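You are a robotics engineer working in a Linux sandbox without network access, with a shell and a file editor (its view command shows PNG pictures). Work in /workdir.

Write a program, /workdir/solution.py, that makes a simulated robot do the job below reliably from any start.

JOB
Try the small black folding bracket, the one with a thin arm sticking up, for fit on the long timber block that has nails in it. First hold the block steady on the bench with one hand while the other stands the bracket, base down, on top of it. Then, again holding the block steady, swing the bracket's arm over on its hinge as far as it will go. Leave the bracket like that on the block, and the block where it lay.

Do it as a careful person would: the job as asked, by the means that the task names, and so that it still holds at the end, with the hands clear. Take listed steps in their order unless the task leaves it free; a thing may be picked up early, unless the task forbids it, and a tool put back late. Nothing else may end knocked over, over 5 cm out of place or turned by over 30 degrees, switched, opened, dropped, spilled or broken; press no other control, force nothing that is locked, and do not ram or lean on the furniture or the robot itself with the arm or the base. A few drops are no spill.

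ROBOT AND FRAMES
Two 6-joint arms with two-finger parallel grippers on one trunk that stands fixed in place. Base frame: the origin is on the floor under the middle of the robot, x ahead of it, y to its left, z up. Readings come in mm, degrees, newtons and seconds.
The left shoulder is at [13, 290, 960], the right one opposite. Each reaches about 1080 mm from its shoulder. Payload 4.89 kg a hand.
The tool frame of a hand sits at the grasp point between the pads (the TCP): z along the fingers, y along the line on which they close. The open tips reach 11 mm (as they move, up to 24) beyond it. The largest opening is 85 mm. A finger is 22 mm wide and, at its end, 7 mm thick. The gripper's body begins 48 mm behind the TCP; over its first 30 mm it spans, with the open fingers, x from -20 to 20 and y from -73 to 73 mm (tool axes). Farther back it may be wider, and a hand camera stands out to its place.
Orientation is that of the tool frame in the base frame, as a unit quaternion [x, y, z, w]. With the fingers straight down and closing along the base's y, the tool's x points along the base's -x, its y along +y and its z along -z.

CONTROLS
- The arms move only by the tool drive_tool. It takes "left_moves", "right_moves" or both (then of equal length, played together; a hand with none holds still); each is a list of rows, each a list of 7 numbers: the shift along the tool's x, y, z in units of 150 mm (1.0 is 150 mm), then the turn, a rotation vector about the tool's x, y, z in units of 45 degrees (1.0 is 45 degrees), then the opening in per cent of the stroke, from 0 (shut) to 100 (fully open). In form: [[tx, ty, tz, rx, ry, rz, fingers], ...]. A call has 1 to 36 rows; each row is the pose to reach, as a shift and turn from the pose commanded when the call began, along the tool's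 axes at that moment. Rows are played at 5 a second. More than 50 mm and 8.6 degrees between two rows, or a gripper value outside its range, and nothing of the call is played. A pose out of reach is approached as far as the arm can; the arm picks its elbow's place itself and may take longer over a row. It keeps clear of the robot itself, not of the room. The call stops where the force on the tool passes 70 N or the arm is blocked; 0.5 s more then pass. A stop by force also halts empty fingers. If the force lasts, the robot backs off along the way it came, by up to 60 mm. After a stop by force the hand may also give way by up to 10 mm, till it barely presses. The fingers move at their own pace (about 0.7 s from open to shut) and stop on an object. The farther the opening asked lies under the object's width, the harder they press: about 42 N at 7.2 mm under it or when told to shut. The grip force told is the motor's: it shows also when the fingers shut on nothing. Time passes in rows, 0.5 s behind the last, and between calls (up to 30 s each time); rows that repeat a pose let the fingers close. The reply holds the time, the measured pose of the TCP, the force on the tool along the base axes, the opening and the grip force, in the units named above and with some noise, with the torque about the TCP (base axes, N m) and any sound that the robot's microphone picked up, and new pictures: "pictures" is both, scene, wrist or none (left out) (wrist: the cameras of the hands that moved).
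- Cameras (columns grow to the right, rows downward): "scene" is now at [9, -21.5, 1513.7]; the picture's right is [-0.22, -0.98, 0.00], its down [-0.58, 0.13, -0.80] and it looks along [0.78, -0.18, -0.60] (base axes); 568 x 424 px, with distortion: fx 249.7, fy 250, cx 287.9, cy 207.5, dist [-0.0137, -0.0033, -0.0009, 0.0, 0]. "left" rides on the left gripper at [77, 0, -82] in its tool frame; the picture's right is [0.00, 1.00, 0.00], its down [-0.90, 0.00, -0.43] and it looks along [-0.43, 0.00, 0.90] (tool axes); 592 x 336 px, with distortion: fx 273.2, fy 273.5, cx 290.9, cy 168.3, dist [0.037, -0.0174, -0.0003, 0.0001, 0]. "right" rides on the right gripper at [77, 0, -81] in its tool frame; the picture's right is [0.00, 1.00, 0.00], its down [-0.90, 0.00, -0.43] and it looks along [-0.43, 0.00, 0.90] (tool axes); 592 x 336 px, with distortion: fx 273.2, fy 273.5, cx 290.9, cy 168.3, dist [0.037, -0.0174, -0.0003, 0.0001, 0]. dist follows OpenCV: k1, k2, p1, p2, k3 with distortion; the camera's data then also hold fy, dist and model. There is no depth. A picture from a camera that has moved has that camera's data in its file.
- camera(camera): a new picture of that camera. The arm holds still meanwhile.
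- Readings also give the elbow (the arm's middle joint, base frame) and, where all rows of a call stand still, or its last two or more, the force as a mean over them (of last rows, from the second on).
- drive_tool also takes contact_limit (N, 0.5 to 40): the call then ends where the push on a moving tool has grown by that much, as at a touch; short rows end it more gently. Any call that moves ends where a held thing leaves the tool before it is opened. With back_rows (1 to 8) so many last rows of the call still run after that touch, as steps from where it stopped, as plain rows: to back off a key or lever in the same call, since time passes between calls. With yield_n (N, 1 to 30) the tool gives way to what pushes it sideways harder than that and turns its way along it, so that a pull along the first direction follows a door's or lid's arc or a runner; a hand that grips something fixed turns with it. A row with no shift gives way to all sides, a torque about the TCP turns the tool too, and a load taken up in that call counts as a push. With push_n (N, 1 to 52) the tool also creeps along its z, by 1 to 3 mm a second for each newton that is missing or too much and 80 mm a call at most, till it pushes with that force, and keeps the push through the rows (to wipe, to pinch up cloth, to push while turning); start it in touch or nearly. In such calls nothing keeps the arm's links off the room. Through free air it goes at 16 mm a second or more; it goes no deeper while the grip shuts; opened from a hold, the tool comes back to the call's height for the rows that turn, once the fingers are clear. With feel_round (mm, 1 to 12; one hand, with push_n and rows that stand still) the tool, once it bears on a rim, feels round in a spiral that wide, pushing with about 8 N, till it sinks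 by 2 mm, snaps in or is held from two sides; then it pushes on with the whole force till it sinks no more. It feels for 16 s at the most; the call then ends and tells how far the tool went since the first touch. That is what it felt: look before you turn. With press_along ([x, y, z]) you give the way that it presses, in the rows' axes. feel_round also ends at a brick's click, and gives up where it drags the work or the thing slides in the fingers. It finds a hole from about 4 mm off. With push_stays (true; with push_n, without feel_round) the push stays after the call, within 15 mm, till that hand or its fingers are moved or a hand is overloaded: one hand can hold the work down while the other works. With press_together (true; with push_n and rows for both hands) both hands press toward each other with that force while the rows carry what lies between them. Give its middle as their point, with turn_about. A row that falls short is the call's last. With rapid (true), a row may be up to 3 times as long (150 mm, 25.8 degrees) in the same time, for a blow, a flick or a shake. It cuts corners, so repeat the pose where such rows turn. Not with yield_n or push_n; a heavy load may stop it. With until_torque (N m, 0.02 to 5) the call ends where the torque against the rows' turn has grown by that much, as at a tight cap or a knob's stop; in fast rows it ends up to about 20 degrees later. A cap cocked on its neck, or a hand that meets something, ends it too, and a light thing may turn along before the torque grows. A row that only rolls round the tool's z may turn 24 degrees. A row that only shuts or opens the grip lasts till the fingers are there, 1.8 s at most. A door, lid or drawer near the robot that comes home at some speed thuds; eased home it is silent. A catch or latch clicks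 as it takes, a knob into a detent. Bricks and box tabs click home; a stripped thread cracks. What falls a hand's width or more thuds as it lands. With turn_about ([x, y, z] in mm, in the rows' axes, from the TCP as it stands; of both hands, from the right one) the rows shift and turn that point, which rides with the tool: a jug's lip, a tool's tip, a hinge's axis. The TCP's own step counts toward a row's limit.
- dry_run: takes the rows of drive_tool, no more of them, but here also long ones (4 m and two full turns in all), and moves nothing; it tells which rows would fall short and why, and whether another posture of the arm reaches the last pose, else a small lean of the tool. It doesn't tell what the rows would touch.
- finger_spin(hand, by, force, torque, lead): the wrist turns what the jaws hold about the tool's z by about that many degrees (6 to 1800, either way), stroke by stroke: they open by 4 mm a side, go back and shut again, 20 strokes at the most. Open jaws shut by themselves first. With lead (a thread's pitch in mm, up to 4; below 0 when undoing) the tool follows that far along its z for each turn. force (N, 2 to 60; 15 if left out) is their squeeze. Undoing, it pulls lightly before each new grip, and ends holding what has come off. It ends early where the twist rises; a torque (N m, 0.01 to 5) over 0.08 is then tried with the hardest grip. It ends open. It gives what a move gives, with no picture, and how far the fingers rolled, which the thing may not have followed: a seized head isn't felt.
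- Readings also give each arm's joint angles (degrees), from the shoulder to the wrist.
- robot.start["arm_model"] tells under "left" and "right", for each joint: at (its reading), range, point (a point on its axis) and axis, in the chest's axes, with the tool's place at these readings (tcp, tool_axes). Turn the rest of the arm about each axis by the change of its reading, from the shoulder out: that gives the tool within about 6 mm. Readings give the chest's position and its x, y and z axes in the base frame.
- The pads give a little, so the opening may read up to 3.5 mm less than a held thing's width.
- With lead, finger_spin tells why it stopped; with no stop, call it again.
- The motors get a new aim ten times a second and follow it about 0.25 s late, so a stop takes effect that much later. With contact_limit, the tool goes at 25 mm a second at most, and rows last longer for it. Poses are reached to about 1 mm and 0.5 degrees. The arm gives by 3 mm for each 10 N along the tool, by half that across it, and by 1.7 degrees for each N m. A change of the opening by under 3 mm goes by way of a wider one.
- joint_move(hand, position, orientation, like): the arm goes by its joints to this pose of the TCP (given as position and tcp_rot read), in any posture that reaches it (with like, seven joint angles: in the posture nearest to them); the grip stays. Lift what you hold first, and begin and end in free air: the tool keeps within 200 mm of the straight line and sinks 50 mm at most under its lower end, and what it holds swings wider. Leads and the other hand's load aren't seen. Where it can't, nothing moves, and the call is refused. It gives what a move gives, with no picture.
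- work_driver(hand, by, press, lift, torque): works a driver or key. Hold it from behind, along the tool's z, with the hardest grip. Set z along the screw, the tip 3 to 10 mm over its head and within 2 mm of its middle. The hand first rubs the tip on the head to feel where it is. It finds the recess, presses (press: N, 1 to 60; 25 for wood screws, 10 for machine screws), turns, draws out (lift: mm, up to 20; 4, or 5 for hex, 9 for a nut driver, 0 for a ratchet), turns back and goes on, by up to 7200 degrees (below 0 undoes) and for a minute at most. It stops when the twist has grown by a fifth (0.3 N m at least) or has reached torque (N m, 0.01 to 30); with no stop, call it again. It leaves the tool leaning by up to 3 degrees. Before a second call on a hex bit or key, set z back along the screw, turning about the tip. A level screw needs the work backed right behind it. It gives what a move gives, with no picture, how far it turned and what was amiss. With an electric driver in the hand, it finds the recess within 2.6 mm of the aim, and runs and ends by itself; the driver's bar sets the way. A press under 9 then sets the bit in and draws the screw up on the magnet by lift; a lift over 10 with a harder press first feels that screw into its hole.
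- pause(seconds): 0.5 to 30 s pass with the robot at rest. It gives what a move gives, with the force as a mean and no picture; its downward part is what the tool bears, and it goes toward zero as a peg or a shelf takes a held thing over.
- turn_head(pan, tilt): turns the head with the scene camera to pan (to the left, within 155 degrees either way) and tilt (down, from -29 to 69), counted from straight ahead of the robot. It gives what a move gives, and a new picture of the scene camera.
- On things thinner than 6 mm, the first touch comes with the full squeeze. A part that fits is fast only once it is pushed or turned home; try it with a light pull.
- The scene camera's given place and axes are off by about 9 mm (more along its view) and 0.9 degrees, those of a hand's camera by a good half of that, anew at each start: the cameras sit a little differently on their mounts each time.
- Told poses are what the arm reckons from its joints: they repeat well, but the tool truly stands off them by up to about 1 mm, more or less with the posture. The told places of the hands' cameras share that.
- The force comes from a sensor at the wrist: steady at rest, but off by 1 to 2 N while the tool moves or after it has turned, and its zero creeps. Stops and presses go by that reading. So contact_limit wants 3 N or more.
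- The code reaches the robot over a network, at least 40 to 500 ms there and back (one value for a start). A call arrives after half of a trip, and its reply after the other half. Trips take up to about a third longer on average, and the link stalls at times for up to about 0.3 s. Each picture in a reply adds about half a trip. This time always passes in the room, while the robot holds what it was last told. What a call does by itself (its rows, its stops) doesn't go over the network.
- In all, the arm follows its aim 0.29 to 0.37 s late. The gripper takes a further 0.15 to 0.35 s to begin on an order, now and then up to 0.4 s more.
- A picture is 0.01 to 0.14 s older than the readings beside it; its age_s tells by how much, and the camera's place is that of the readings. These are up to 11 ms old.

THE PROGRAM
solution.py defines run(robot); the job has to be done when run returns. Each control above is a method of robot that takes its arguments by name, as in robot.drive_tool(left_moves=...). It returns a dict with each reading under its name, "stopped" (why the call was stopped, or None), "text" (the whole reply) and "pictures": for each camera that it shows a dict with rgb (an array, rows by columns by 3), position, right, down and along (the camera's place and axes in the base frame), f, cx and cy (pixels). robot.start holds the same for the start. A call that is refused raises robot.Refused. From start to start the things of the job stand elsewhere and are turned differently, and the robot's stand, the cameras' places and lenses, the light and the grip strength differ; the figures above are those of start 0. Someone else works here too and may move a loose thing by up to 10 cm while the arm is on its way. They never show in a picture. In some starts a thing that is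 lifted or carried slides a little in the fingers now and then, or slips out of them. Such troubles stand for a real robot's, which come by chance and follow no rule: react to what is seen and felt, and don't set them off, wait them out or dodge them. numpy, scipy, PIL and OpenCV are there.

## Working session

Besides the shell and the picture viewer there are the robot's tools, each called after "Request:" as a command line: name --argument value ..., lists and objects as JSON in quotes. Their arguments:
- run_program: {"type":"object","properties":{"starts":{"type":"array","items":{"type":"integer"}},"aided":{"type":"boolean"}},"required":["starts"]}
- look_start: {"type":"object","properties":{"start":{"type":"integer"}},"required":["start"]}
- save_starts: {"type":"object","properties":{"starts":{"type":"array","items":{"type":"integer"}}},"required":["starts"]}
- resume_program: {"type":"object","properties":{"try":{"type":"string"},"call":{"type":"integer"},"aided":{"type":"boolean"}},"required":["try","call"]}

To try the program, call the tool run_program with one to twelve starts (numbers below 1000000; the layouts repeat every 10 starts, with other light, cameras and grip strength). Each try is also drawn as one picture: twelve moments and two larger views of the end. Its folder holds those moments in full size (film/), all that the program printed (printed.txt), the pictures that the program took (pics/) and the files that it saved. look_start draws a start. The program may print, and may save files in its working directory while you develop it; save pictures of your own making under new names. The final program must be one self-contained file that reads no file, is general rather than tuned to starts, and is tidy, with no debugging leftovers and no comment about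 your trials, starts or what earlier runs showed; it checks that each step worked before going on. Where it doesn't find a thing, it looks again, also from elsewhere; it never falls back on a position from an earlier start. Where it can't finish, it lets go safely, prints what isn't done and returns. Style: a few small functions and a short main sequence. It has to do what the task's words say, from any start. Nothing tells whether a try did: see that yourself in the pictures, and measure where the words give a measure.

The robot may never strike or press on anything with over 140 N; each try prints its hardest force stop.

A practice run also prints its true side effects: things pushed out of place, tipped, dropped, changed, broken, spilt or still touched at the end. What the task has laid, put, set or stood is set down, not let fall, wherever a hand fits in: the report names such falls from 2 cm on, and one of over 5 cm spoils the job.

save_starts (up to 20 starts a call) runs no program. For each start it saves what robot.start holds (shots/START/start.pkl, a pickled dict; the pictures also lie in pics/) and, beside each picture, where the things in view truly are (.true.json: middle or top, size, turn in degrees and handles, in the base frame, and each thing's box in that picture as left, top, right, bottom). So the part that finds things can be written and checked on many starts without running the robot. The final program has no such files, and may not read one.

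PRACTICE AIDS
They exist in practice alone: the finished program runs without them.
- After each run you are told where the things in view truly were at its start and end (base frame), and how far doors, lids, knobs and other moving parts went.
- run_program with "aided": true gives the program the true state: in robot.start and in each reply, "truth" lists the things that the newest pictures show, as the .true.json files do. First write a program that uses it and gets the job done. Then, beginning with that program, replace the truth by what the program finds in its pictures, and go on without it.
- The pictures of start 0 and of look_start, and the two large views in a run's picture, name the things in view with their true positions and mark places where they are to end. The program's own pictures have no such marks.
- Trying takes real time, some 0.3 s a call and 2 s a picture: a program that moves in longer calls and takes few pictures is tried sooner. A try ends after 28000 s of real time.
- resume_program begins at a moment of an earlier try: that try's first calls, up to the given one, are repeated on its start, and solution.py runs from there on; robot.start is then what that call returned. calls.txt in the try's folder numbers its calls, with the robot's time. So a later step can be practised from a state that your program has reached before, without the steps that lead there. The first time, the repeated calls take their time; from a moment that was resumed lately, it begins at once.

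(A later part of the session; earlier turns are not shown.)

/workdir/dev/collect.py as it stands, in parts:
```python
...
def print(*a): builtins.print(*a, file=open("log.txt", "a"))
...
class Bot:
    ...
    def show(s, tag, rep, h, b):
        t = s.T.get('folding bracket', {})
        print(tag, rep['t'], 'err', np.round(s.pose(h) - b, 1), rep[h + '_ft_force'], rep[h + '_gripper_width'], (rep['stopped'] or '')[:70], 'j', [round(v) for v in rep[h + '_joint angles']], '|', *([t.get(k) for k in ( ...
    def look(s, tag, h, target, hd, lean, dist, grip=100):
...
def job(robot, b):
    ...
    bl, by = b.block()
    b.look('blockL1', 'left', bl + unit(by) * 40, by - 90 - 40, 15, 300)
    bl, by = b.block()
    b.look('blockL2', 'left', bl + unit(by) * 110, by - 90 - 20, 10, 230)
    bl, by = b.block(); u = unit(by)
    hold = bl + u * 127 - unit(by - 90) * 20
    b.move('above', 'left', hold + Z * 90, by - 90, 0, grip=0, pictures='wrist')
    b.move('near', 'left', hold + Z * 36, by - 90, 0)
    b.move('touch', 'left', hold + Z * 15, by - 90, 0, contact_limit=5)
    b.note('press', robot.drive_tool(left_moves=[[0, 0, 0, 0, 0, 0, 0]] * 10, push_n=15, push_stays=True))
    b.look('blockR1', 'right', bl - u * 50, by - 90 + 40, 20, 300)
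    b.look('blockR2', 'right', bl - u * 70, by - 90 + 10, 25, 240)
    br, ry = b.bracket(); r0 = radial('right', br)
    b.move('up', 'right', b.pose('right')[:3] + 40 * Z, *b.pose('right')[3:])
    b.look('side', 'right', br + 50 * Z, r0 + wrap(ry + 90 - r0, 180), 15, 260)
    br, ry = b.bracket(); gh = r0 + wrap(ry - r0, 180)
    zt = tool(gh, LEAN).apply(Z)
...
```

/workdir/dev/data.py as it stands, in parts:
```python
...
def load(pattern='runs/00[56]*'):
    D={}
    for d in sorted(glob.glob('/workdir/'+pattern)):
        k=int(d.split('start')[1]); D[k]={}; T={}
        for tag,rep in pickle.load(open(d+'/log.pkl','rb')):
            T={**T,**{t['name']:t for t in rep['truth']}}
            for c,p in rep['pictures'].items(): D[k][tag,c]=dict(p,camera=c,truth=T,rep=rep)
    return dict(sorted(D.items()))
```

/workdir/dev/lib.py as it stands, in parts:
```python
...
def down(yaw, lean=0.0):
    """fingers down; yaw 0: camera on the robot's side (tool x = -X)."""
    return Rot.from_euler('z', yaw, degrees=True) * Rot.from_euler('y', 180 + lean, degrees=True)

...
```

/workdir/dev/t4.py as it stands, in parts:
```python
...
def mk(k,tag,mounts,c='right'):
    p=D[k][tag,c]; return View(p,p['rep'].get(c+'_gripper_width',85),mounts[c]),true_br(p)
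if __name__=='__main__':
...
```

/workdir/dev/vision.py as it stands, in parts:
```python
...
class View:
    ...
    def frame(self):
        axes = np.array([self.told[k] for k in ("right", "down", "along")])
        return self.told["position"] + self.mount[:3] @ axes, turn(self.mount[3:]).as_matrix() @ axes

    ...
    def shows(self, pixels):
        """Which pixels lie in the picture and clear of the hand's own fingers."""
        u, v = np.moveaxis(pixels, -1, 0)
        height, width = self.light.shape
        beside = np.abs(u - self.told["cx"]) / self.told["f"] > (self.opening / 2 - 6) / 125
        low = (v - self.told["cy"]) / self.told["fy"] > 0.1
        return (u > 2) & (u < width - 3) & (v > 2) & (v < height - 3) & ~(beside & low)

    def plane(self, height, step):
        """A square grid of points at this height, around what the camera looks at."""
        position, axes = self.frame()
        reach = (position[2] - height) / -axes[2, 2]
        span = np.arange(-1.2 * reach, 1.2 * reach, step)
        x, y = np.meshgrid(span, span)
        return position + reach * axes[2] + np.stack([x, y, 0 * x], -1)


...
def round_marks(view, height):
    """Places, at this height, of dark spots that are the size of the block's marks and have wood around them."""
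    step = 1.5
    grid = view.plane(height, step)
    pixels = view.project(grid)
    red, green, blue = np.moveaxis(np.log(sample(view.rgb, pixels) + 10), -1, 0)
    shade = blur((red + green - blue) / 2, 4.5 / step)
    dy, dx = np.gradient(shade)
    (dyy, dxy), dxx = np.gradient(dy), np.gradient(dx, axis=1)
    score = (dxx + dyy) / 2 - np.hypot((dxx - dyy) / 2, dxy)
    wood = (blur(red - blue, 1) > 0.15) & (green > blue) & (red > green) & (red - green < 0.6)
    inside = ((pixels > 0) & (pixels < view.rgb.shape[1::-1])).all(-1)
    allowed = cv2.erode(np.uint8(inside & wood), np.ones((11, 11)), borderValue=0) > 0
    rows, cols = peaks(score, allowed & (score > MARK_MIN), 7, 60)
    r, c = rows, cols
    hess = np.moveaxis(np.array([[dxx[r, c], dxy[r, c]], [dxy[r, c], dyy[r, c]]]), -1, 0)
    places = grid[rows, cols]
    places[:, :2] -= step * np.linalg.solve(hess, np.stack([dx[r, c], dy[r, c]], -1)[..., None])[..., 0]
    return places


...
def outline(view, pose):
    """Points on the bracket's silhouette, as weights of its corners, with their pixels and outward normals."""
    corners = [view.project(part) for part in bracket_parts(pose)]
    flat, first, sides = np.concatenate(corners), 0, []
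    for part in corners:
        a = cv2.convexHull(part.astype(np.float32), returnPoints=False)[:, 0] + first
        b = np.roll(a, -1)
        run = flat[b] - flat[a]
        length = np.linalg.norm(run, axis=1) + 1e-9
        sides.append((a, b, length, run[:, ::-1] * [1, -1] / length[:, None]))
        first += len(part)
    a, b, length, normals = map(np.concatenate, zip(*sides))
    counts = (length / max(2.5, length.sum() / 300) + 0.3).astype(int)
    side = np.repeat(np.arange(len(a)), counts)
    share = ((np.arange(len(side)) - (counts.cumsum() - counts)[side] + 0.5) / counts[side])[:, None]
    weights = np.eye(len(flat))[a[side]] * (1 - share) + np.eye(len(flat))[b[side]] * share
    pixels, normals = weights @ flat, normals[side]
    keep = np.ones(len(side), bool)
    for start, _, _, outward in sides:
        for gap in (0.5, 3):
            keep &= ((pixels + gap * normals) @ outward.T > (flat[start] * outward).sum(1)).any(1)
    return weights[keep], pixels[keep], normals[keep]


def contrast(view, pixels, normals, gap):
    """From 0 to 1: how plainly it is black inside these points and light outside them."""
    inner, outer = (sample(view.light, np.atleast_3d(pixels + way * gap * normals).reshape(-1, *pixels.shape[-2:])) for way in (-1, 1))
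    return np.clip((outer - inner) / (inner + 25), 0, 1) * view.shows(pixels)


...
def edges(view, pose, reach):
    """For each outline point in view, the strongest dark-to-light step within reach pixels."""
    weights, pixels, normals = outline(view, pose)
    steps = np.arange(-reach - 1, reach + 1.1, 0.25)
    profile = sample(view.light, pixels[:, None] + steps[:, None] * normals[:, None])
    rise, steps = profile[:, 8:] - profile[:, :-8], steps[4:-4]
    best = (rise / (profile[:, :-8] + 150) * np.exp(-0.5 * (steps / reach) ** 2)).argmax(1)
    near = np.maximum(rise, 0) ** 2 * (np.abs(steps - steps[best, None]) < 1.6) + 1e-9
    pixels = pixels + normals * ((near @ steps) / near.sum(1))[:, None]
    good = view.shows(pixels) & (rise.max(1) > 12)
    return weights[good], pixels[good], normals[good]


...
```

```bash
cd /workdir; cat > solution.py <<'EOF'
"""Stand the folding bracket on the timber block and fold its arm, while the other hand holds the block down.

The hand cameras find the block by the round marks on its top, and the bracket by its black outline.
Lengths are in mm, angles in degrees. A stance of a hand is (x, y, z, heading, lean): the fingers point
down, tipped by lean towards heading, and close across that heading.
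"""
from dataclasses import dataclass, replace

import cv2
import numpy as np
from numpy.linalg import norm
from scipy.optimize import least_squares
from scipy.spatial import cKDTree
from scipy.spatial.transform import Rotation

UP = np.array([0.0, 0.0, 1.0])
BENCH = 940.0
TRIES = 4

# The block, from the middle of its top: its marks, and the clear spots between its nails and its dowel.
BLOCK_HEIGHT = 70.0
MARKS = np.array([(-104.4, 22.6, 0), (-79.0, 14.3, 0), (-53.5, -18.2, 0), (-27.2, 13.9, 0), (-2.7, -11.8, 0),
                  (23.5, -22.9, 0), (49.4, 16.7, 0), (74.6, -28.2, 0), (100.0, -27.4, 0), (125.7, 18.5, 0)])
CLEAR_SPOTS = np.array([(-56.0, 0, 0), (41.0, 0, 0)])

# The bracket, from under its base, with x the way that the arm folds: (x, z) profile and y span of each part.
WALL = [(-36.4, 0), (51.3, 0), (54.2, 19), (-21.5, 35.4), (-54, 35.4), (-54, 16.5)]
PARTS = [([(-52, 40), (-50, 16), (-40, 9), (-22, 10), (12, 116), (5.7, 116)], (-4, 4)),
         (WALL, (-16, -14)), (WALL, (14, 16)),
         ([(-36.4, 0), (51.3, 0), (51.3, 2), (-36.4, 2)], (-16, 16)),
         ([(-43.4, 16.6), (-36.6, 16.6), (-36.6, 23.4), (-43.4, 23.4)], (-16, 16))]
PIVOT = np.array([-40.0, 0, 20])
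BASE_MIDDLE = np.array([7.5, 0, 0])
GRIP_POINT = np.array([-11.0, 0, 80])
BACK_EDGE = np.array([(-20.0, 0, 82.3), (-6.8, 0, 99.8)])
FULL_FOLD = 55.0

# How far a guess of the bracket's pose may be off: along, across, up, roll, pitch, yaw, fold.
STANDING = np.array([10, 10, 0.7, 0.1, 0.1, 10, 5])
IN_HAND = np.array([4, 1.5, 6, 0.5, 4, 0.5, 0.1])

# The hand: shut fingertips, the camera in tool axes, and the lean that gives it reach over the block.
TIP_REACH, TIP_HALF_WIDTH = 24.0, 11.0
CAMERA, CAMERA_AXIS = np.array([77.0, 0, -81]), np.array([-0.43, 0, 0.903])
LEAN = 25.0

# Stances to search from, and views of the block: mm to the left of its middle, swing, lean, distance.
LOOKOUTS = {"left": [(560, 210, 1330, 0, 10), (560, 80, 1280, 0, 10), (560, 380, 1280, -20, 10), (470, 200, 1250, 0, 5)],
            "right": [(560, -210, 1330, 0, 10), (560, -400, 1280, 0, 10), (560, -100, 1280, 20, 10), (450, -250, 1280, 0, 5)]}
BLOCK_VIEWS = {"left": [(40, -40, 15, 300), (110, -20, 10, 230), (127, 0, 0, 190)],
               "right": [(-40, 60, 15, 300), (-50, 35, 20, 300), (-70, 10, 25, 240)]}


class NotDone(Exception):
    pass


# ---------------------------------------------------------------- geometry

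def unit(heading):
    return np.array([np.cos(np.radians(heading)), np.sin(np.radians(heading)), 0.0])


def bearing(vector):
    return np.degrees(np.arctan2(vector[1], vector[0]))


def wrap(angle, period=360):
    return (angle + period / 2) % period - period / 2


def turn(rotation_vector):
    return Rotation.from_rotvec(rotation_vector, degrees=True)


def tool_axes(heading, lean):
    return Rotation.from_euler("ZY", [heading, 180 - lean], degrees=True)


@dataclass
class Pose:
    origin: np.ndarray
    rotation: Rotation
    fold: float = 0.0

    def __mul__(self, other):
        return Pose(self.at(other.origin), self.rotation * other.rotation, other.fold)

    def inverse(self):
        return Pose(-self.rotation.inv().apply(self.origin), self.rotation.inv())

    def at(self, points):
        return self.rotation.apply(points) + self.origin

    def on_arm(self, points):
        return self.at(turn([0, self.fold, 0]).apply(points - PIVOT) + PIVOT)

    def heading(self):
        return bearing(self.rotation.apply([1, 0, 0]))

    def stance(self):
        across, along = self.rotation.apply(np.eye(3)[1:])
        heading = wrap(bearing(across) - 90)
        return np.array([*self.origin, heading, np.degrees(np.arctan2(along @ unit(heading), -along[2]))])


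# ---------------------------------------------------------------- pictures

def sample(image, pixels):
    return cv2.remap(image, pixels.astype(np.float32), None, cv2.INTER_LINEAR, borderMode=cv2.BORDER_REPLICATE)


def blur(image, sigma):
    return cv2.GaussianBlur(image, (0, 0), sigma)


def peaks(score, allowed, size, most):
    rows, cols = np.nonzero(allowed & (score == cv2.dilate(score, np.ones((size, size)))))
    best = np.argsort(-score[rows, cols])[:most]
    return rows[best], cols[best]


class View:
    """A hand camera's picture; mount is the running correction (shift, turn) of that camera's told place."""

    def __init__(self, picture, opening, mount):
        self.told, self.opening, self.mount = picture, opening, mount
        self.rgb = picture["rgb"].astype(np.float32)
        self.light = blur(2 * self.rgb.max(-1) - self.rgb.min(-1), 0.7)

    def frame(self):
        axes = np.array([self.told[name] for name in ("right", "down", "along")])
        return self.told["position"] + self.mount[:3] @ axes, turn(self.mount[3:]).as_matrix() @ axes

    def project(self, points):
        position, axes = self.frame()
        x, y, z = np.moveaxis((points - position) @ axes.T, -1, 0)
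        x, y = (np.clip(c / np.maximum(z, 1), -1.6, 1.6) for c in (x, y))
        k1, k2, p1, p2, k3 = self.told["dist"]
        r2 = x * x + y * y
        gain = 1 + r2 * (k1 + r2 * (k2 + r2 * k3))
        u = x * gain + 2 * p1 * x * y + p2 * (r2 + 2 * x * x)
        v = y * gain + 2 * p2 * x * y + p1 * (r2 + 2 * y * y)
        return np.stack([self.told["f"] * u + self.told["cx"], self.told["fy"] * v + self.told["cy"]], -1)

    def shows(self, pixels):
        """Which pixels lie in the picture and clear of the hand's own fingers."""
        u, v = np.moveaxis(pixels, -1, 0)
        height, width = self.light.shape
        beside = np.abs(u - self.told["cx"]) / self.told["f"] > (self.opening / 2 - 6) / 125
        low = (v - self.told["cy"]) / self.told["fy"] > 0.1
        return (u > 2) & (u < width - 3) & (v > 2) & (v < height - 3) & ~(beside & low)

    def plane(self, height, step):
        """A square grid of points at this height, around what the camera looks at."""
        position, axes = self.frame()
        reach = (position[2] - height) / -axes[2, 2]
        span = np.arange(-1.2 * reach, 1.2 * reach, step)
        x, y = np.meshgrid(span, span)
        return position + reach * axes[2] + np.stack([x, y, 0 * x], -1)


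# ---------------------------------------------------------------- seeing the block

def round_marks(view, height, step=1.5):
    """Places, at this height, of dark spots that are the size of the block's marks and have wood around them."""
    grid = view.plane(height, step)
    pixels = view.project(grid)
    red, green, blue = np.moveaxis(np.log(sample(view.rgb, pixels) + 10), -1, 0)
    dy, dx = np.gradient(blur((red + green - blue) / 2, 4.5 / step))
    (dyy, dxy), dxx = np.gradient(dy), np.gradient(dx, axis=1)
    roundness = (dxx + dyy) / 2 - np.hypot((dxx - dyy) / 2, dxy)
    wood = (blur(red - blue, 1) > 0.15) & (green > blue) & (red > green) & (red - green < 0.6)
    inside = ((pixels > 0) & (pixels < view.rgb.shape[1::-1])).all(-1)
    allowed = cv2.erode(np.uint8(inside & wood), np.ones((11, 11)), borderValue=0) > 0
    at = peaks(roundness, allowed & (roundness > 0.002), 7, 60)
    curvature = np.moveaxis(np.array([[dxx[at], dxy[at]], [dxy[at], dyy[at]]]), -1, 0)
    places = grid[at]
    places[:, :2] -= step * np.linalg.solve(curvature, np.stack([dx[at], dy[at]], -1)[..., None])[..., 0]
    return places


def sight_block(view, top):
    """The block's pose by one view, the marks that were found and their pixels; None if it doesn't show."""
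    places = round_marks(view, top)
    spots, marks = places[:, 0] + 1j * places[:, 1], MARKS[:, 0] + 1j * MARKS[:, 1]
    a, b = np.nonzero(np.triu(np.abs(marks[:, None] - marks) > 50))
    ratio = (spots[:, None] - spots)[..., None] / (marks[a] - marks[b])
    spot, _, pair = pairs = np.nonzero(np.abs(np.abs(ratio) - 1) < 0.06)
    if not len(spot):
        return None
    trials = spots[spot, None] + ratio[pairs][:, None] * (marks - marks[a[pair], None])
    miss, nearest = cKDTree(places[:, :2]).query(np.stack([trials.real, trials.imag], -1))
    best = np.minimum(miss, 4).sum(1).argmin()
    found = miss[best] < 3.5
    if found.sum() < 6:
        return None
    rotation = turn(np.angle(ratio[pairs][best], deg=True) * UP)
    seen = places[nearest[best, found]]
    return Pose((seen - rotation.apply(MARKS[found])).mean(0), rotation), MARKS[found], view.project(seen)


def fit_block(views, top, top_doubt):
    """The block's pose by one camera's views, fitted along with that camera's mount; None if they disagree."""
    sightings = [(view, *sighting) for view in views if (sighting := sight_block(view, top))]
    if len(sightings) < 2:
        return None
    mount, guess = views[0].mount, sightings[-1][1]

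    def misses(p):
        mount[:] = p[4:]
        pose = Pose(p[:3], turn(p[3] * UP))
        return np.concatenate([view.project(pose.at(marks)) - pixels for view, _, marks, pixels in sightings]).ravel()

    def errors(p):
        return np.concatenate([misses(p) / 0.6, [(p[2] - top) / top_doubt], p[4:] / [3.5, 3.5, 7, 0.5, 0.5, 0.5]])

    p = least_squares(errors, [*guess.origin, guess.heading(), *mount], loss="soft_l1", f_scale=1.5).x
    if np.std(misses(p)) > 1.5:
        mount[:] = 0
        return None
    return Pose(p[:3], turn(p[3] * UP))


# ---------------------------------------------------------------- seeing the bracket

def bracket_corners(pose):
    arm, *base = (np.array([(x, y, z) for x, z in profile for y in span], float) for profile, span in PARTS)
    return [pose.on_arm(arm), *map(pose.at, base)]


def outline(view, pose):
    """Points on the bracket's silhouette, as weights of its corners, with their pixels and outward normals."""
    corners = [view.project(part) for part in bracket_corners(pose)]
    flat, first, sides = np.concatenate(corners), 0, []
    for part in corners:
        a = cv2.convexHull(part.astype(np.float32), returnPoints=False)[:, 0] + first
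        b = np.roll(a, -1)
        along = flat[b] - flat[a]
        length = norm(along, axis=1) + 1e-9
        sides.append((a, b, length, along[:, ::-1] * [1, -1] / length[:, None]))
        first += len(part)
    a, b, length, normals = map(np.concatenate, zip(*sides))
    counts = (length / max(2.5, length.sum() / 300) + 0.3).astype(int)
    side = np.repeat(np.arange(len(a)), counts)
    share = ((np.arange(len(side)) - (counts.cumsum() - counts)[side] + 0.5) / counts[side])[:, None]
    weights = np.eye(len(flat))[a[side]] * (1 - share) + np.eye(len(flat))[b[side]] * share
    pixels, normals = weights @ flat, normals[side]
    keep = np.ones(len(side), bool)
    for start, _, _, outward in sides:
        for gap in (0.5, 3):
            keep &= ((pixels + gap * normals) @ outward.T > (flat[start] * outward).sum(1)).any(1)
    return weights[keep], pixels[keep], normals[keep]


def contrast(view, pixels, normals, gap):
    """From 0 to 1: how plainly it is black inside these points and light outside them."""
    inner, outer = (sample(view.light, pixels + way * gap * normals) for way in (-1, 1))
    return np.clip((outer - inner) / (inner + 25), 0, 1) * view.shows(pixels)


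def agreement(view, pose):
    """From 0 to 1: how well the picture bears out the bracket's outline at this pose."""
    _, pixels, normals = outline(view, pose)
    shown = view.shows(pixels).sum()
    return contrast(view, pixels[None], normals, 2).sum() / max(shown, 0.6 * len(pixels)) if shown else 0.0


def edges(view, pose, reach):
    """For each outline point in view, the strongest dark-to-light step within reach pixels."""
    weights, pixels, normals = outline(view, pose)
    if not len(pixels):
        return weights, pixels, normals
    steps = np.arange(-reach - 1, reach + 1.1, 0.25)
    profile = sample(view.light, pixels[:, None] + steps[:, None] * normals[:, None])
    rise, steps = profile[:, 8:] - profile[:, :-8], steps[4:-4]
    best = (rise / (profile[:, :-8] + 150) * np.exp(-0.5 * (steps / reach) ** 2)).argmax(1)
    near = np.maximum(rise, 0) ** 2 * (np.abs(steps - steps[best, None]) < 1.6) + 1e-9
    pixels = pixels + normals * ((near @ steps) / near.sum(1))[:, None]
    good = view.shows(pixels) & (rise.max(1) > 12)
    return weights[good], pixels[good], normals[good]


def fit_bracket(views, guess, doubt, reaches=(8, 5, 3, 2.5)):
    """Refine the bracket's pose, so that its outline lies on the edges in these views."""
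    axes = turn(guess.heading() * UP)

    def moved(p):
        shift, twist = axes.apply((p * doubt)[:6].reshape(2, 3))
        return Pose(guess.origin + shift, turn(twist) * guess.rotation, guess.fold + p[6] * doubt[6])

    def errors(p, matches):
        corners = np.concatenate(bracket_corners(moved(p)))
        misses = np.concatenate([((weights @ view.project(corners) - pixels) * normals).sum(1)
                                 for view, (weights, pixels, normals) in zip(views, matches)])
        return np.concatenate([0.5 * np.sign(misses) * np.sqrt(np.log1p(misses ** 2 / 0.5)), p])

    p = np.zeros(7)
    for reach in reaches:
        p = least_squares(errors, p, args=([edges(view, moved(p), reach) for view in views],), max_nfev=8).x
    return moved(p)


def sight_bracket(view, height, near, radius, folds=(0,), step=4):
    """The bracket's pose, standing at this height within radius of a place; None if it doesn't show."""
    grid = view.plane(height + 18, step)
    pixels = view.project(grid)
    light = np.log(sample(view.light, pixels) + 10)
    allowed = view.shows(pixels) & (norm((grid - near)[..., :2], axis=-1) < radius)
    shifts = np.mgrid[-40:41:step, -40:41:step, 0:1].reshape(3, -1).T
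    trials = []
    for seed in grid[peaks(blur(light, 40 / step) - blur(light, 10 / step), allowed, 13, 8)] - 18 * UP:
        moves = view.project(seed + 30 * UP + shifts) - view.project(seed + 30 * UP)
        gap = max(2, step * view.told["f"] / norm(seed - view.told["position"]))
        for pose in (Pose(seed, turn(heading * UP), fold) for heading in range(0, 360, 10) for fold in folds):
            _, pixels, normals = outline(view, pose)
            if len(pixels):
                score = contrast(view, pixels + moves[:, None], normals, gap).mean(1)
                trials.append((score.max(), replace(pose, origin=seed + shifts[score.argmax()])))
    trials.sort(key=lambda trial: -trial[0])
    fits = [fit_bracket([view], pose, STANDING) for _, pose in trials[:6]]
    best = max(fits, key=lambda pose: agreement(view, pose), default=None)
    return best if best and agreement(view, best) > 0.72 else None


# ---------------------------------------------------------------- moving

class Hand:
    """One arm with its gripper and camera; readings is shared by both hands and kept up to date."""

    def __init__(self, robot, side, readings):
        self.robot, self.side, self.readings = robot, side, readings
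        self.shoulder = np.array([13, 290 if side == "left" else -290, 960])
        self.opening, self.mount = 100, np.zeros(6)

    def read(self, name):
        return np.array(self.readings[f"{self.side}_{name}"])

    def tool(self):
        return Pose(self.read("position"), Rotation.from_quat(self.read("tcp_rot")))

    def holds_arm(self):
        return self.opening == 0 and 4 < self.read("gripper_width") < 12

    def nearest_heading(self, place, heading, period):
        """Of the headings that differ from this one by periods, the one in which the arm best reaches a place."""
        outward = bearing(place - self.shoulder)
        return outward + wrap(heading - outward, period)

    def follow(self, stances, **options):
        """Drive through the stances; returns why it was stopped, if it was."""
        back = self.tool().inverse()
        steps = [back * Pose(stance[:3], tool_axes(*stance[3:])) for stance in stances]
        rows = [[*map(float, [*step.origin / 150, *step.rotation.as_rotvec(degrees=True) / 45]), self.opening]
                for step in steps]
        self.readings.update(self.robot.drive_tool(**{f"{self.side}_moves": rows}, **options))
        return self.readings["stopped"]

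    def move(self, goal, step=40, **options):
        """Drive straight to a stance, in rows of at most step; returns why it was stopped, if it was."""
        for _ in range(TRIES):
            start = self.tool().stance()
            count = int(max(norm((goal - start)[:3]) / step, norm((goal - start)[3:]) / 7.5)) + 1
            stopped = self.follow(np.linspace(start, goal, count + 1)[1:23], **options)
            if stopped or count < 23:
                break
        return stopped

    def shift(self, offset, **options):
        return self.move(self.tool().stance() + [*offset, 0, 0], **options)

    def grip(self, opening):
        self.opening = opening
        self.follow([self.tool().stance()] * 4)

    def view(self):
        picture = self.robot.camera(camera=self.side)["pictures"][self.side]
        return View(picture, self.read("gripper_width"), self.mount)

    def look_from(self, stance):
        self.opening = 100
        self.move(stance)
        return self.view()

    def look_at(self, place, heading, lean, distance):
        offset = tool_axes(heading, lean).apply(CAMERA + distance * CAMERA_AXIS)
        return self.look_from([*place - offset, heading, lean])


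# ---------------------------------------------------------------- holding the block

def facing(block):
    """The heading that looks squarely at the block's long side from the robot."""
    return wrap(block.heading() - 90, 180)


def find_block(hand):
    for lookout in LOOKOUTS[hand.side]:
        if sighting := sight_block(hand.look_from(lookout), BENCH + BLOCK_HEIGHT):
            return sighting[0]
    return None


def measure_block(hand, block, top, top_doubt):
    """Look at the block from several sides; this also corrects the mount of the hand's camera."""
    ahead = facing(block)
    views = [hand.look_at(block.origin + left * unit(ahead + 90), ahead + swing, lean, distance)
             for left, swing, lean, distance in BLOCK_VIEWS[hand.side]]
    return fit_block(views, top, top_doubt)


def press_place(block):
    """Where the fingertips hold the block: on its left end, in front of the row of nails."""
    return block.origin + turn(facing(block) * UP).apply([-20, 127, 0])


def press(hand):
    """Press down with a push that stays; tells whether the hand then bears on something."""
    hand.follow([hand.tool().stance()] * 10, push_n=15, push_stays=True)
    return hand.read("ft_force")[2] > 8


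def press_on_block(hand, block):
    """Bring the shut fingertips down on the block and press; returns the height of its top, or None."""
    above = press_place(block) + (TIP_REACH + 60) * UP
    hand.opening = 0
    hand.move([*above, facing(block), 0])
    touched = hand.shift(-70 * UP, step=4, contact_limit=5)
    top = hand.tool().origin[2] - TIP_REACH
    return top if touched and abs(top - block.origin[2]) < 7 and press(hand) else None


def hold_block(left, right):
    """Hold the block down with the left hand; returns the block's pose as the right hand sees it."""
    for _ in range(TRIES):
        right.move(LOOKOUTS["right"][0])
        block = find_block(left)
        block = block and measure_block(left, block, BENCH + BLOCK_HEIGHT, 4)
        top = block and press_on_block(left, block)
        block = top and measure_block(right, block, top, 0.7)
        if block and norm((left.tool().origin - press_place(block))[:2]) < 15:
            return block
        print("The block is not where it was expected; looking again.")
        left.shift(80 * UP)
    raise NotDone("the block could not be found and held, so the bracket is neither on it nor folded")


def keep_holding(left):
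    if left.read("ft_force")[2] < 8 and not press(left):
        raise NotDone("the hold on the block was lost before the bracket was on it and folded")


# ---------------------------------------------------------------- standing the bracket on the block

def inspect_bracket(hand, guess, folds=(0,)):
    """Look at the bracket from its side, or nearly; returns its pose, or None, and the view."""
    outward = bearing(guess.origin - hand.shoulder)
    swing = np.clip(wrap(guess.heading() + 90 - outward, 180), -45, 45)
    view = hand.look_at(guess.origin + 40 * UP, outward + swing, 20, 270)
    return sight_bracket(view, guess.origin[2], guess.origin, 140, folds), view


def find_bracket(hand, bench):
    """Search the bench; returns the bracket's pose and a close view of it."""
    for lookout in LOOKOUTS[hand.side]:
        guess = sight_bracket(hand.look_from(lookout), bench, hand.shoulder, 950)
        bracket, view = inspect_bracket(hand, guess) if guess else (None, None)
        if bracket:
            return bracket, view
    raise NotDone("the bracket was not found standing within reach, so it is neither on the block nor folded")


def grasp_stance(hand, bracket, short=0):
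    heading = hand.nearest_heading(bracket.origin, bracket.heading(), 180)
    return [*bracket.on_arm(GRIP_POINT) - tool_axes(heading, LEAN).apply((5 + short) * UP), heading, LEAN]


def let_go(hand):
    hand.grip(60)
    hand.shift(hand.tool().rotation.apply(-75 * UP))


def pick(hand, bracket, side_view):
    """Take the bracket by its arm, looking on the way that it is still there; returns its pose in the hand."""
    hand.opening = 60
    hand.move(grasp_stance(hand, bracket, 75))
    view = hand.view()
    bracket = fit_bracket([side_view, view], bracket, STANDING)
    if agreement(view, bracket) < 0.55:
        return None
    if not hand.move(grasp_stance(hand, bracket), step=10, contact_limit=6) and agreement(hand.view(), bracket) > 0.4:
        hand.grip(0)
        if hand.holds_arm():
            return hand.tool().inverse() * bracket
    let_go(hand)
    return None


def clear_spot(block):
    return min(block.at(CLEAR_SPOTS), key=lambda spot: spot[1])


def place_on_block(hand, held, block):
    """The pose for the held bracket: across the nearer clear spot at 45 degrees, where all of its base bears."""
    spot = clear_spot(block)
    swing = hand.nearest_heading(spot, block.heading() + 45, 90) - hand.tool().stance()[3]
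    rotation = turn(((hand.tool() * held).heading() + swing) * UP)
    return Pose(spot - rotation.apply(BASE_MIDDLE), rotation)


def set_down(hand, held, place):
    """Lower the bracket onto a place, allowing for any slide in the fingers; tells whether it stands there."""
    for height, step, options in ((60, 25, {}), (50, 10, {}), (12, 5, {"contact_limit": 5}), (-10, 2, {"contact_limit": 5})):
        goal = replace(place, origin=place.origin + height * UP) * held.inverse()
        touched = hand.move(goal.stance(), step, **options)
        if not hand.holds_arm():
            return False
        seen = fit_bracket([hand.view()], hand.tool() * held, IN_HAND, (12, 8, 5, 3, 2.5))
        held = hand.tool().inverse() * seen
        if touched:
            return abs(seen.origin[2] - place.origin[2]) < 6
    return False


def carry(hand, held, block):
    """Carry the bracket onto the block and let go; where that fails, put it back. Returns where it was left."""
    home, target = hand.tool() * held, place_on_block(hand, held, block)
    for place in (target, target, home):
        hand.shift((block.origin[2] + 60 - (hand.tool() * held).origin[2]) * UP, step=25)
        if not hand.holds_arm() or set_down(hand, held, place):
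            break
    left_at = place if hand.holds_arm() else None
    let_go(hand)
    return left_at


def stands_on_block(bracket, block):
    along, across, height = block.inverse().at(bracket.at(BASE_MIDDLE))
    return abs(along) < 110 and abs(across) < 18 and abs(height) < 4


def stand_bracket(left, right, block):
    """Stand the bracket on the block; returns its pose there."""
    bracket = None
    for _ in range(TRIES + 2):
        if not bracket:
            bracket, view = find_bracket(right, block.origin[2] - BLOCK_HEIGHT)
        keep_holding(left)
        held = pick(right, bracket, view)
        place = held and carry(right, held, block)
        bracket, view = inspect_bracket(right, place or bracket)
        if bracket and stands_on_block(bracket, block):
            return bracket
        print("The bracket is not on the block yet; trying again.")
    raise NotDone("the bracket does not stand on the block and is not folded")


# ---------------------------------------------------------------- folding the arm

def push_stance(bracket, heading, fold):
    """The stance in which the lower edge of the shut fingertips meets the arm's back at this fold."""
    low, high = replace(bracket, fold=fold).on_arm(BACK_EDGE)
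    across, _, along = tool_axes(heading, LEAN).as_matrix().T
    across *= np.sign(across @ (high - low))
    back = np.cross(high - low, bracket.rotation.apply([0, 1, 0]))
    tip = high - TIP_HALF_WIDTH * across if across @ back < 0 else low + TIP_HALF_WIDTH * across
    return np.array([*tip - TIP_REACH * along, heading, LEAN])


def push_arm_over(hand, bracket):
    """Push the arm round its hinge with the shut fingertips until its stop is felt; tells whether it was."""
    heading = hand.nearest_heading(bracket.origin, bracket.heading(), 180)
    first = min(bracket.fold, FULL_FOLD - 5) - 8
    start, *arc = (push_stance(bracket, heading, fold) for fold in np.linspace(first, FULL_FOLD - 3, 21))
    hand.opening = 0
    hand.move(start + [*50 * UP - 10 * unit(bracket.heading()), 0, 0])
    hand.move(start, step=20)
    felt = hand.follow(arc + [arc[-1] - [0, 0, down, 0, 0] for down in np.arange(1.5, 13, 1.5)], contact_limit=8)
    hand.shift(80 * UP)
    return felt


def fold_arm(left, right, bracket, block):
    for _ in range(TRIES):
        keep_holding(left)
        felt = push_arm_over(right, bracket)
        bracket, _ = inspect_bracket(right, bracket, (0, 20, 40, FULL_FOLD))
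        if not bracket or not stands_on_block(bracket, block):
            raise NotDone("after the push on its arm, the bracket is not seen standing on the block")
        if felt and bracket.fold > FULL_FOLD - 4:
            return
        print("The arm is not at its stop yet; pushing again.")
    raise NotDone("the bracket stands on the block, but its arm is not folded all the way")


def withdraw(hand):
    """Set down whatever the hand still holds, and lift it clear."""
    if hand.holds_arm():
        hand.shift(-200 * UP, step=4, contact_limit=5)
        let_go(hand)
    hand.shift(max(0, BENCH + 260 - hand.tool().origin[2]) * UP)


def run(robot):
    readings = dict(robot.start)
    left, right = Hand(robot, "left", readings), Hand(robot, "right", readings)
    try:
        block = hold_block(left, right)
        bracket = stand_bracket(left, right, block)
        fold_arm(left, right, bracket, block)
    except (NotDone, robot.Refused) as reason:
        print("Not done:", reason)
    withdraw(right)
    withdraw(left)
EOF
python - <<'EOF'
import numpy as np, solution as S
from solution import *
# push_stance must equal the proven tcp(a) of the aided program
Z=UP
for ry,ph in ((46,46),(-134,46),(15,15),(200,20)):
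    br=np.array([627,140,1010.]); e=unit(ry); xt,_,zt=tool_axes(ph,25).as_matrix().T
    def tcp(a):
        el = np.radians(52.9 - a); al = np.cos(el) * e + np.sin(el) * Z; n = -np.sin(el) * e + np.cos(el) * Z
        c, s = np.cos(np.radians(a)), np.sin(np.radians(a))
        root = br + e * (-40 - 12 * c + 20 * s) + Z * (20 + 12 * s + 20 * c)
        f = xt * np.sign(xt @ e); k = 1 if f @ n < 0 else -1
        return np.array([*(root + al * (53 + 11 * k) - 11 * k * f - 24 * zt), ph, 25])
    print([np.round(np.linalg.norm(tcp(a)-push_stance(Pose(br,turn(ry*UP)),ph,a)),1) for a in (-8,0,20,30,40,55)])
print([( -52+s*np.cos(np.radians(52.9)),40+s*np.sin(np.radians(52.9))) for s in (42,64)])
EOF
```

```text
[np.float64(11.0), np.float64(11.0), np.float64(11.0), np.float64(11.0), np.float64(11.0), np.float64(11.0)]
[np.float64(11.0), np.float64(11.0), np.float64(11.0), np.float64(11.0), np.float64(11.0), np.float64(11.0)]
[np.float64(11.0), np.float64(11.0), np.float64(11.0), np.float64(11.0), np.float64(11.0), np.float64(11.0)]
[np.float64(11.0), np.float64(11.0), np.float64(11.0), np.float64(11.0), np.float64(11.0), np.float64(11.0)]
[(np.float64(-26.665264514698134), np.float64(73.49852501065959)), (np.float64(-13.39468878430192), np.float64(91.04537144481462))]
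```

```bash
cd /workdir; sed -i 's/^BACK_EDGE = .*/BACK_EDGE = np.array([(-26.7, 0, 73.5), (-13.4, 0, 91.0)])/' solution.py; python -c "import solution"; python -m pyflakes solution.py 2>&1 | head
```

```text
python3.13: No module named pyflakes
```

Request:
run_program --starts '[0,15]'

```text
start 0: the program ran to its end; ended at 86 s after 48 calls; force stops 0; side effects: none; picture: runs/008_start0/film.png
truly, at the start (base frame, mm): timber block middle [642.0, 71.0, 975.0], turned -73.0 degrees; folding bracket middle [637.0, -175.0, 958.0], turned 112.0 degrees; bracket arm middle [645.0, -195.0, 995.0], turned to 0.0 degrees (shut 0.0, open 55.0); started nail middle [613.0, 167.0, 1017.0], slid to 0.0 (shut 0.0, open 28.0); beech dowel middle [639.0, 81.0, 1010.0], slid to 0.0 (shut 0.0, open 25.0); rusty nail middle [668.0, -15.0, 998.0], slid to 0.0 (shut 0.0, open 30.0)
truly, at the end (base frame, mm): timber block middle [642.0, 71.0, 975.0], turned -73.0 degrees; folding bracket middle [657.0, 39.0, 1028.0], turned -118.0 degrees; bracket arm middle [657.0, 40.0, 1035.0], turned to 55.0 degrees (shut 0.0, open 55.0); started nail middle [613.0, 167.0, 1017.0], slid to 0.0 (shut 0.0, open 28.0); beech dowel middle [639.0, 80.0, 1010.0], slid to 0.0 (shut 0.0, open 25.0); rusty nail middle [668.0, -15.0, 998.0], slid to -0.0 (shut 0.0, open 30.0); orange flat screwdriver middle [880.0, 48.0, 953.0], turned -86.0 degrees; broad plastic scraper middle [876.0, 248.0, 942.0], turned -87.0 degrees
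truly, parts that move: bracket arm turns from 0 (shut) to 55 (open) degrees: 0 at the start, 0 to 55 on the way, 55 at the end; started nail slides from 0 (shut) to 28 (open) mm: 0 at the start, 0 to 0 on the way, 0 at the end; beech dowel slides from 0 (shut) to 25 (open) mm: 0 at the start, 0 to 0 on the way, 0 at the end; rusty nail slides from 0 (shut) to 30 (open) mm: 0 at the start, 0 to 0 on the way, -0 at the end; shaft handwheel turns from 0 (shut) to 360 (open) degrees: -0 at the start, -0 to -0 on the way, -0 at the end; gearbox cover slides from -1 (shut) to 1 (open) mm: 0 at the start, 0 to 0 on the way, 0 at the end; filler pipe turns from 0 (shut) to 180 (open) degrees: 0 at the start, 0 to 0 on the way, 0 at the end; hex cover bolt turns from 0 (shut) to 180 (open) degrees: 0 at the start, 0 to 0 on the way, 0 at the end

start 15: the program ran to its end; ended at 84 s after 48 calls; force stops 0; side effects: none; picture: runs/008_start15/film.png
truly, at the start (base frame, mm): timber block middle [633.0, 191.0, 975.0], turned 91.0 degrees; folding bracket middle [557.0, -285.0, 958.0], turned 69.0 degrees; bracket arm middle [549.0, -306.0, 995.0], turned to 0.0 degrees (shut 0.0, open 55.0); started nail middle [634.0, 91.0, 1017.0], slid to 0.0 (shut 0.0, open 28.0); beech dowel middle [633.0, 181.0, 1010.0], slid to 0.0 (shut 0.0, open 25.0)
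truly, at the end (base frame, mm): timber block middle [633.0, 191.0, 975.0], turned 91.0 degrees; folding bracket middle [629.0, 129.0, 1028.0], turned 46.0 degrees; bracket arm middle [628.0, 129.0, 1035.0], turned to 55.0 degrees (shut 0.0, open 55.0); rusty nail middle [632.0, 281.0, 998.0], slid to 0.0 (shut 0.0, open 30.0); started nail middle [634.0, 91.0, 1017.0], slid to 0.0 (shut 0.0, open 28.0); beech dowel middle [633.0, 181.0, 1010.0], slid to 0.0 (shut 0.0, open 25.0); broad plastic scraper middle [826.0, 247.0, 942.0], turned -87.0 degrees; orange flat screwdriver middle [830.0, 48.0, 953.0], turned -86.0 degrees; shaft handwheel middle [950.0, 97.0, 1019.0], turned to -0.0 degrees (shut 0.0, open 360.0)
truly, parts that move: bracket arm turns from 0 (shut) to 55 (open) degrees: 0 at the start, 0 to 55 on the way, 55 at the end; started nail slides from 0 (shut) to 28 (open) mm: 0 at the start, 0 to 0 on the way, 0 at the end; beech dowel slides from 0 (shut) to 25 (open) mm: 0 at the start, 0 to 0 on the way, 0 at the end; rusty nail slides from 0 (shut) to 30 (open) mm: 0 at the start, 0 to 0 on the way, 0 at the end; socket cap screw turns from 0 (shut) to 360 (open) degrees: 0 at the start, 0 to 0 on the way, 0 at the end; shaft handwheel turns from 0 (shut) to 360 (open) degrees: -0 at the start, -0 to -0 on the way, -0 at the end; hex cover bolt turns from 0 (shut) to 180 (open) degrees: 0 at the start, 0 to 0 on the way, 0 at the end; split pin slides from 0 (shut) to 26 (open) mm: -0 at the start, -0 to -0 on the way, -0 at the end
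```

View /workdir/runs/008_start0/film.png

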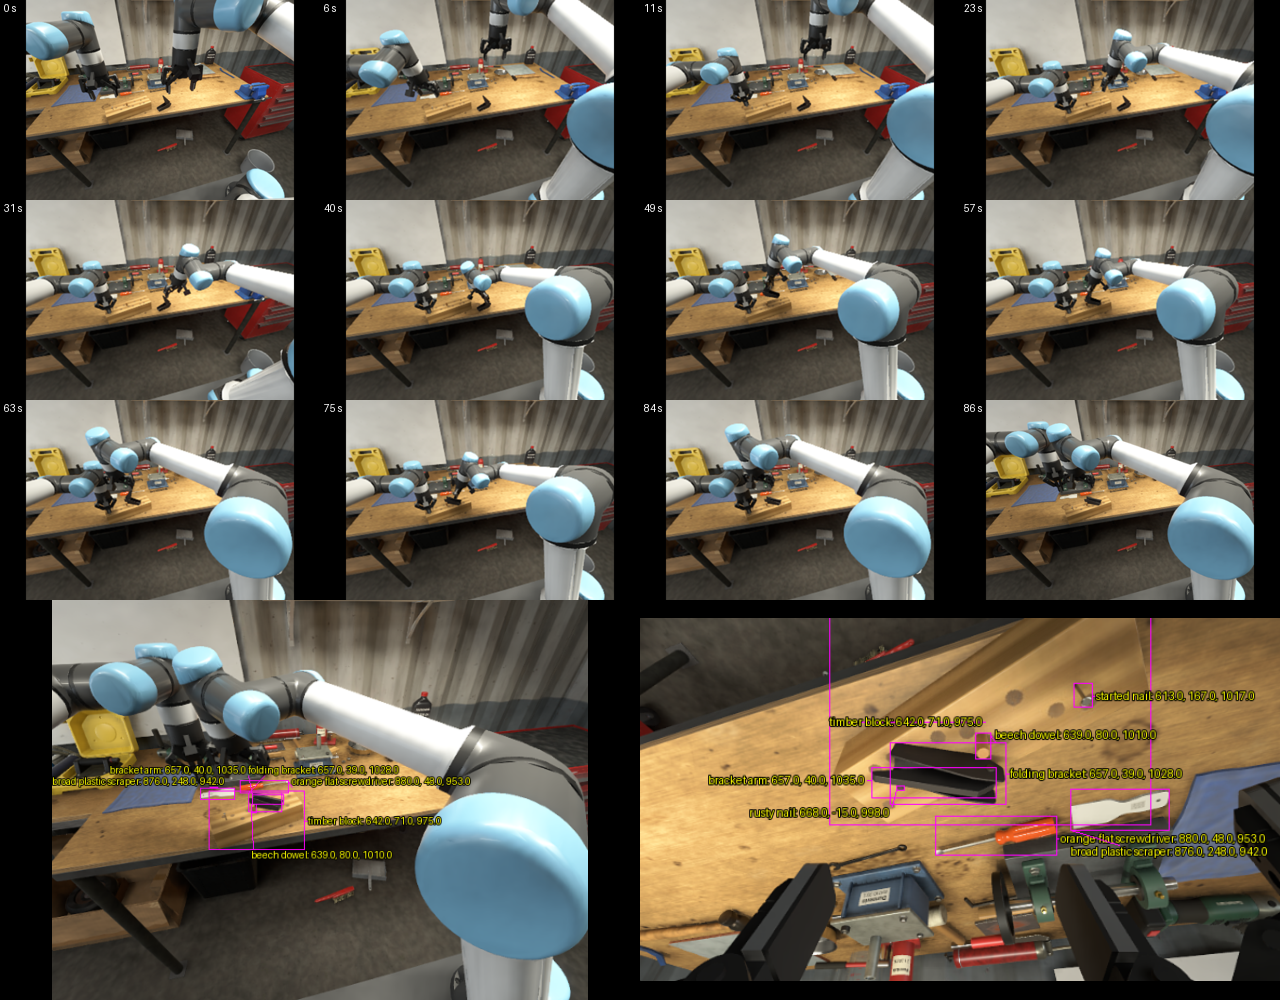

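```bash
cd /workdir; cat runs/008_start0/printed.txt; cut -c1-150 runs/008_start0/calls.txt | head -60; ls runs/008_start0/pics | head -60 | tr '\n' ' '; cat runs/008_start0/pics/003_left.json
```

```text
1 1.9 s drive_tool
2 3.7 s drive_tool
3 3.9 s camera
4 5.9 s drive_tool
5 6.0 s camera
6 7.5 s drive_tool
7 7.6 s camera
8 9.1 s drive_tool
9 9.3 s camera
10 11.1 s drive_tool
11 15.3 s drive_tool
12 18.1 s drive_tool
13 21.2 s drive_tool
14 21.3 s camera
15 23.0 s drive_tool
16 23.2 s camera
17 24.8 s drive_tool
18 25.0 s camera
19 27.5 s drive_tool
20 27.6 s camera
21 31.5 s drive_tool
22 31.7 s camera
23 36.3 s drive_tool
24 36.4 s camera
25 40.4 s drive_tool
26 40.6 s camera
27 42.9 s drive_tool
28 44.9 s drive_tool
29 49.3 s drive_tool
30 49.5 s camera
31 50.8 s drive_tool
32 51.0 s camera
33 53.5 s drive_tool
34 53.7 s camera
35 56.5 s drive_tool
36 56.7 s camera
37 59.1 s drive_tool
38 60.3 s drive_tool
39 63.2 s drive_tool
40 63.4 s camera
41 67.5 s drive_tool
42 68.9 s drive_tool
43 75.1 s drive_tool
44 76.5 s drive_tool
45 79.4 s drive_tool
46 79.6 s camera
47 83.6 s drive_tool
48 85.5 s drive_tool
000_left.json 000_left.png 000_right.json 000_right.png 000_scene.json 000_scene.png 003_left.json 003_left.png 006_left.json 006_left.png 008_left.json 008_left.png 010_left.json 010_left.png 017_right.json 017_right.png 019_right.json 019_right.png 022_right.json 022_right.png 024_right.json 024_right.png 027_right.json 027_right.png 029_right.json 029_right.png 032_right.json 032_right.png 037_right.json 037_right.png 039_right.json 039_right.png 041_right.json 041_right.png 044_right.json 044_right.png 049_right.json 049_right.png 057_right.json 057_right.png {"position": [472.0, 210.0, 1395.4], "right": [0.003, 1.0, 0.0034], "down": [0.8157, -0.0044, 0.5784],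 "along": [0.5784, 0.0009, -0.8157], "f": 273.2, "cx": 290.9, "cy": 168.3, "fy": 273.5, "dist": [0.037, -0.0174, -0.0003, 0.0001, 0], "model": "radial", "age_s": 0.023}
```

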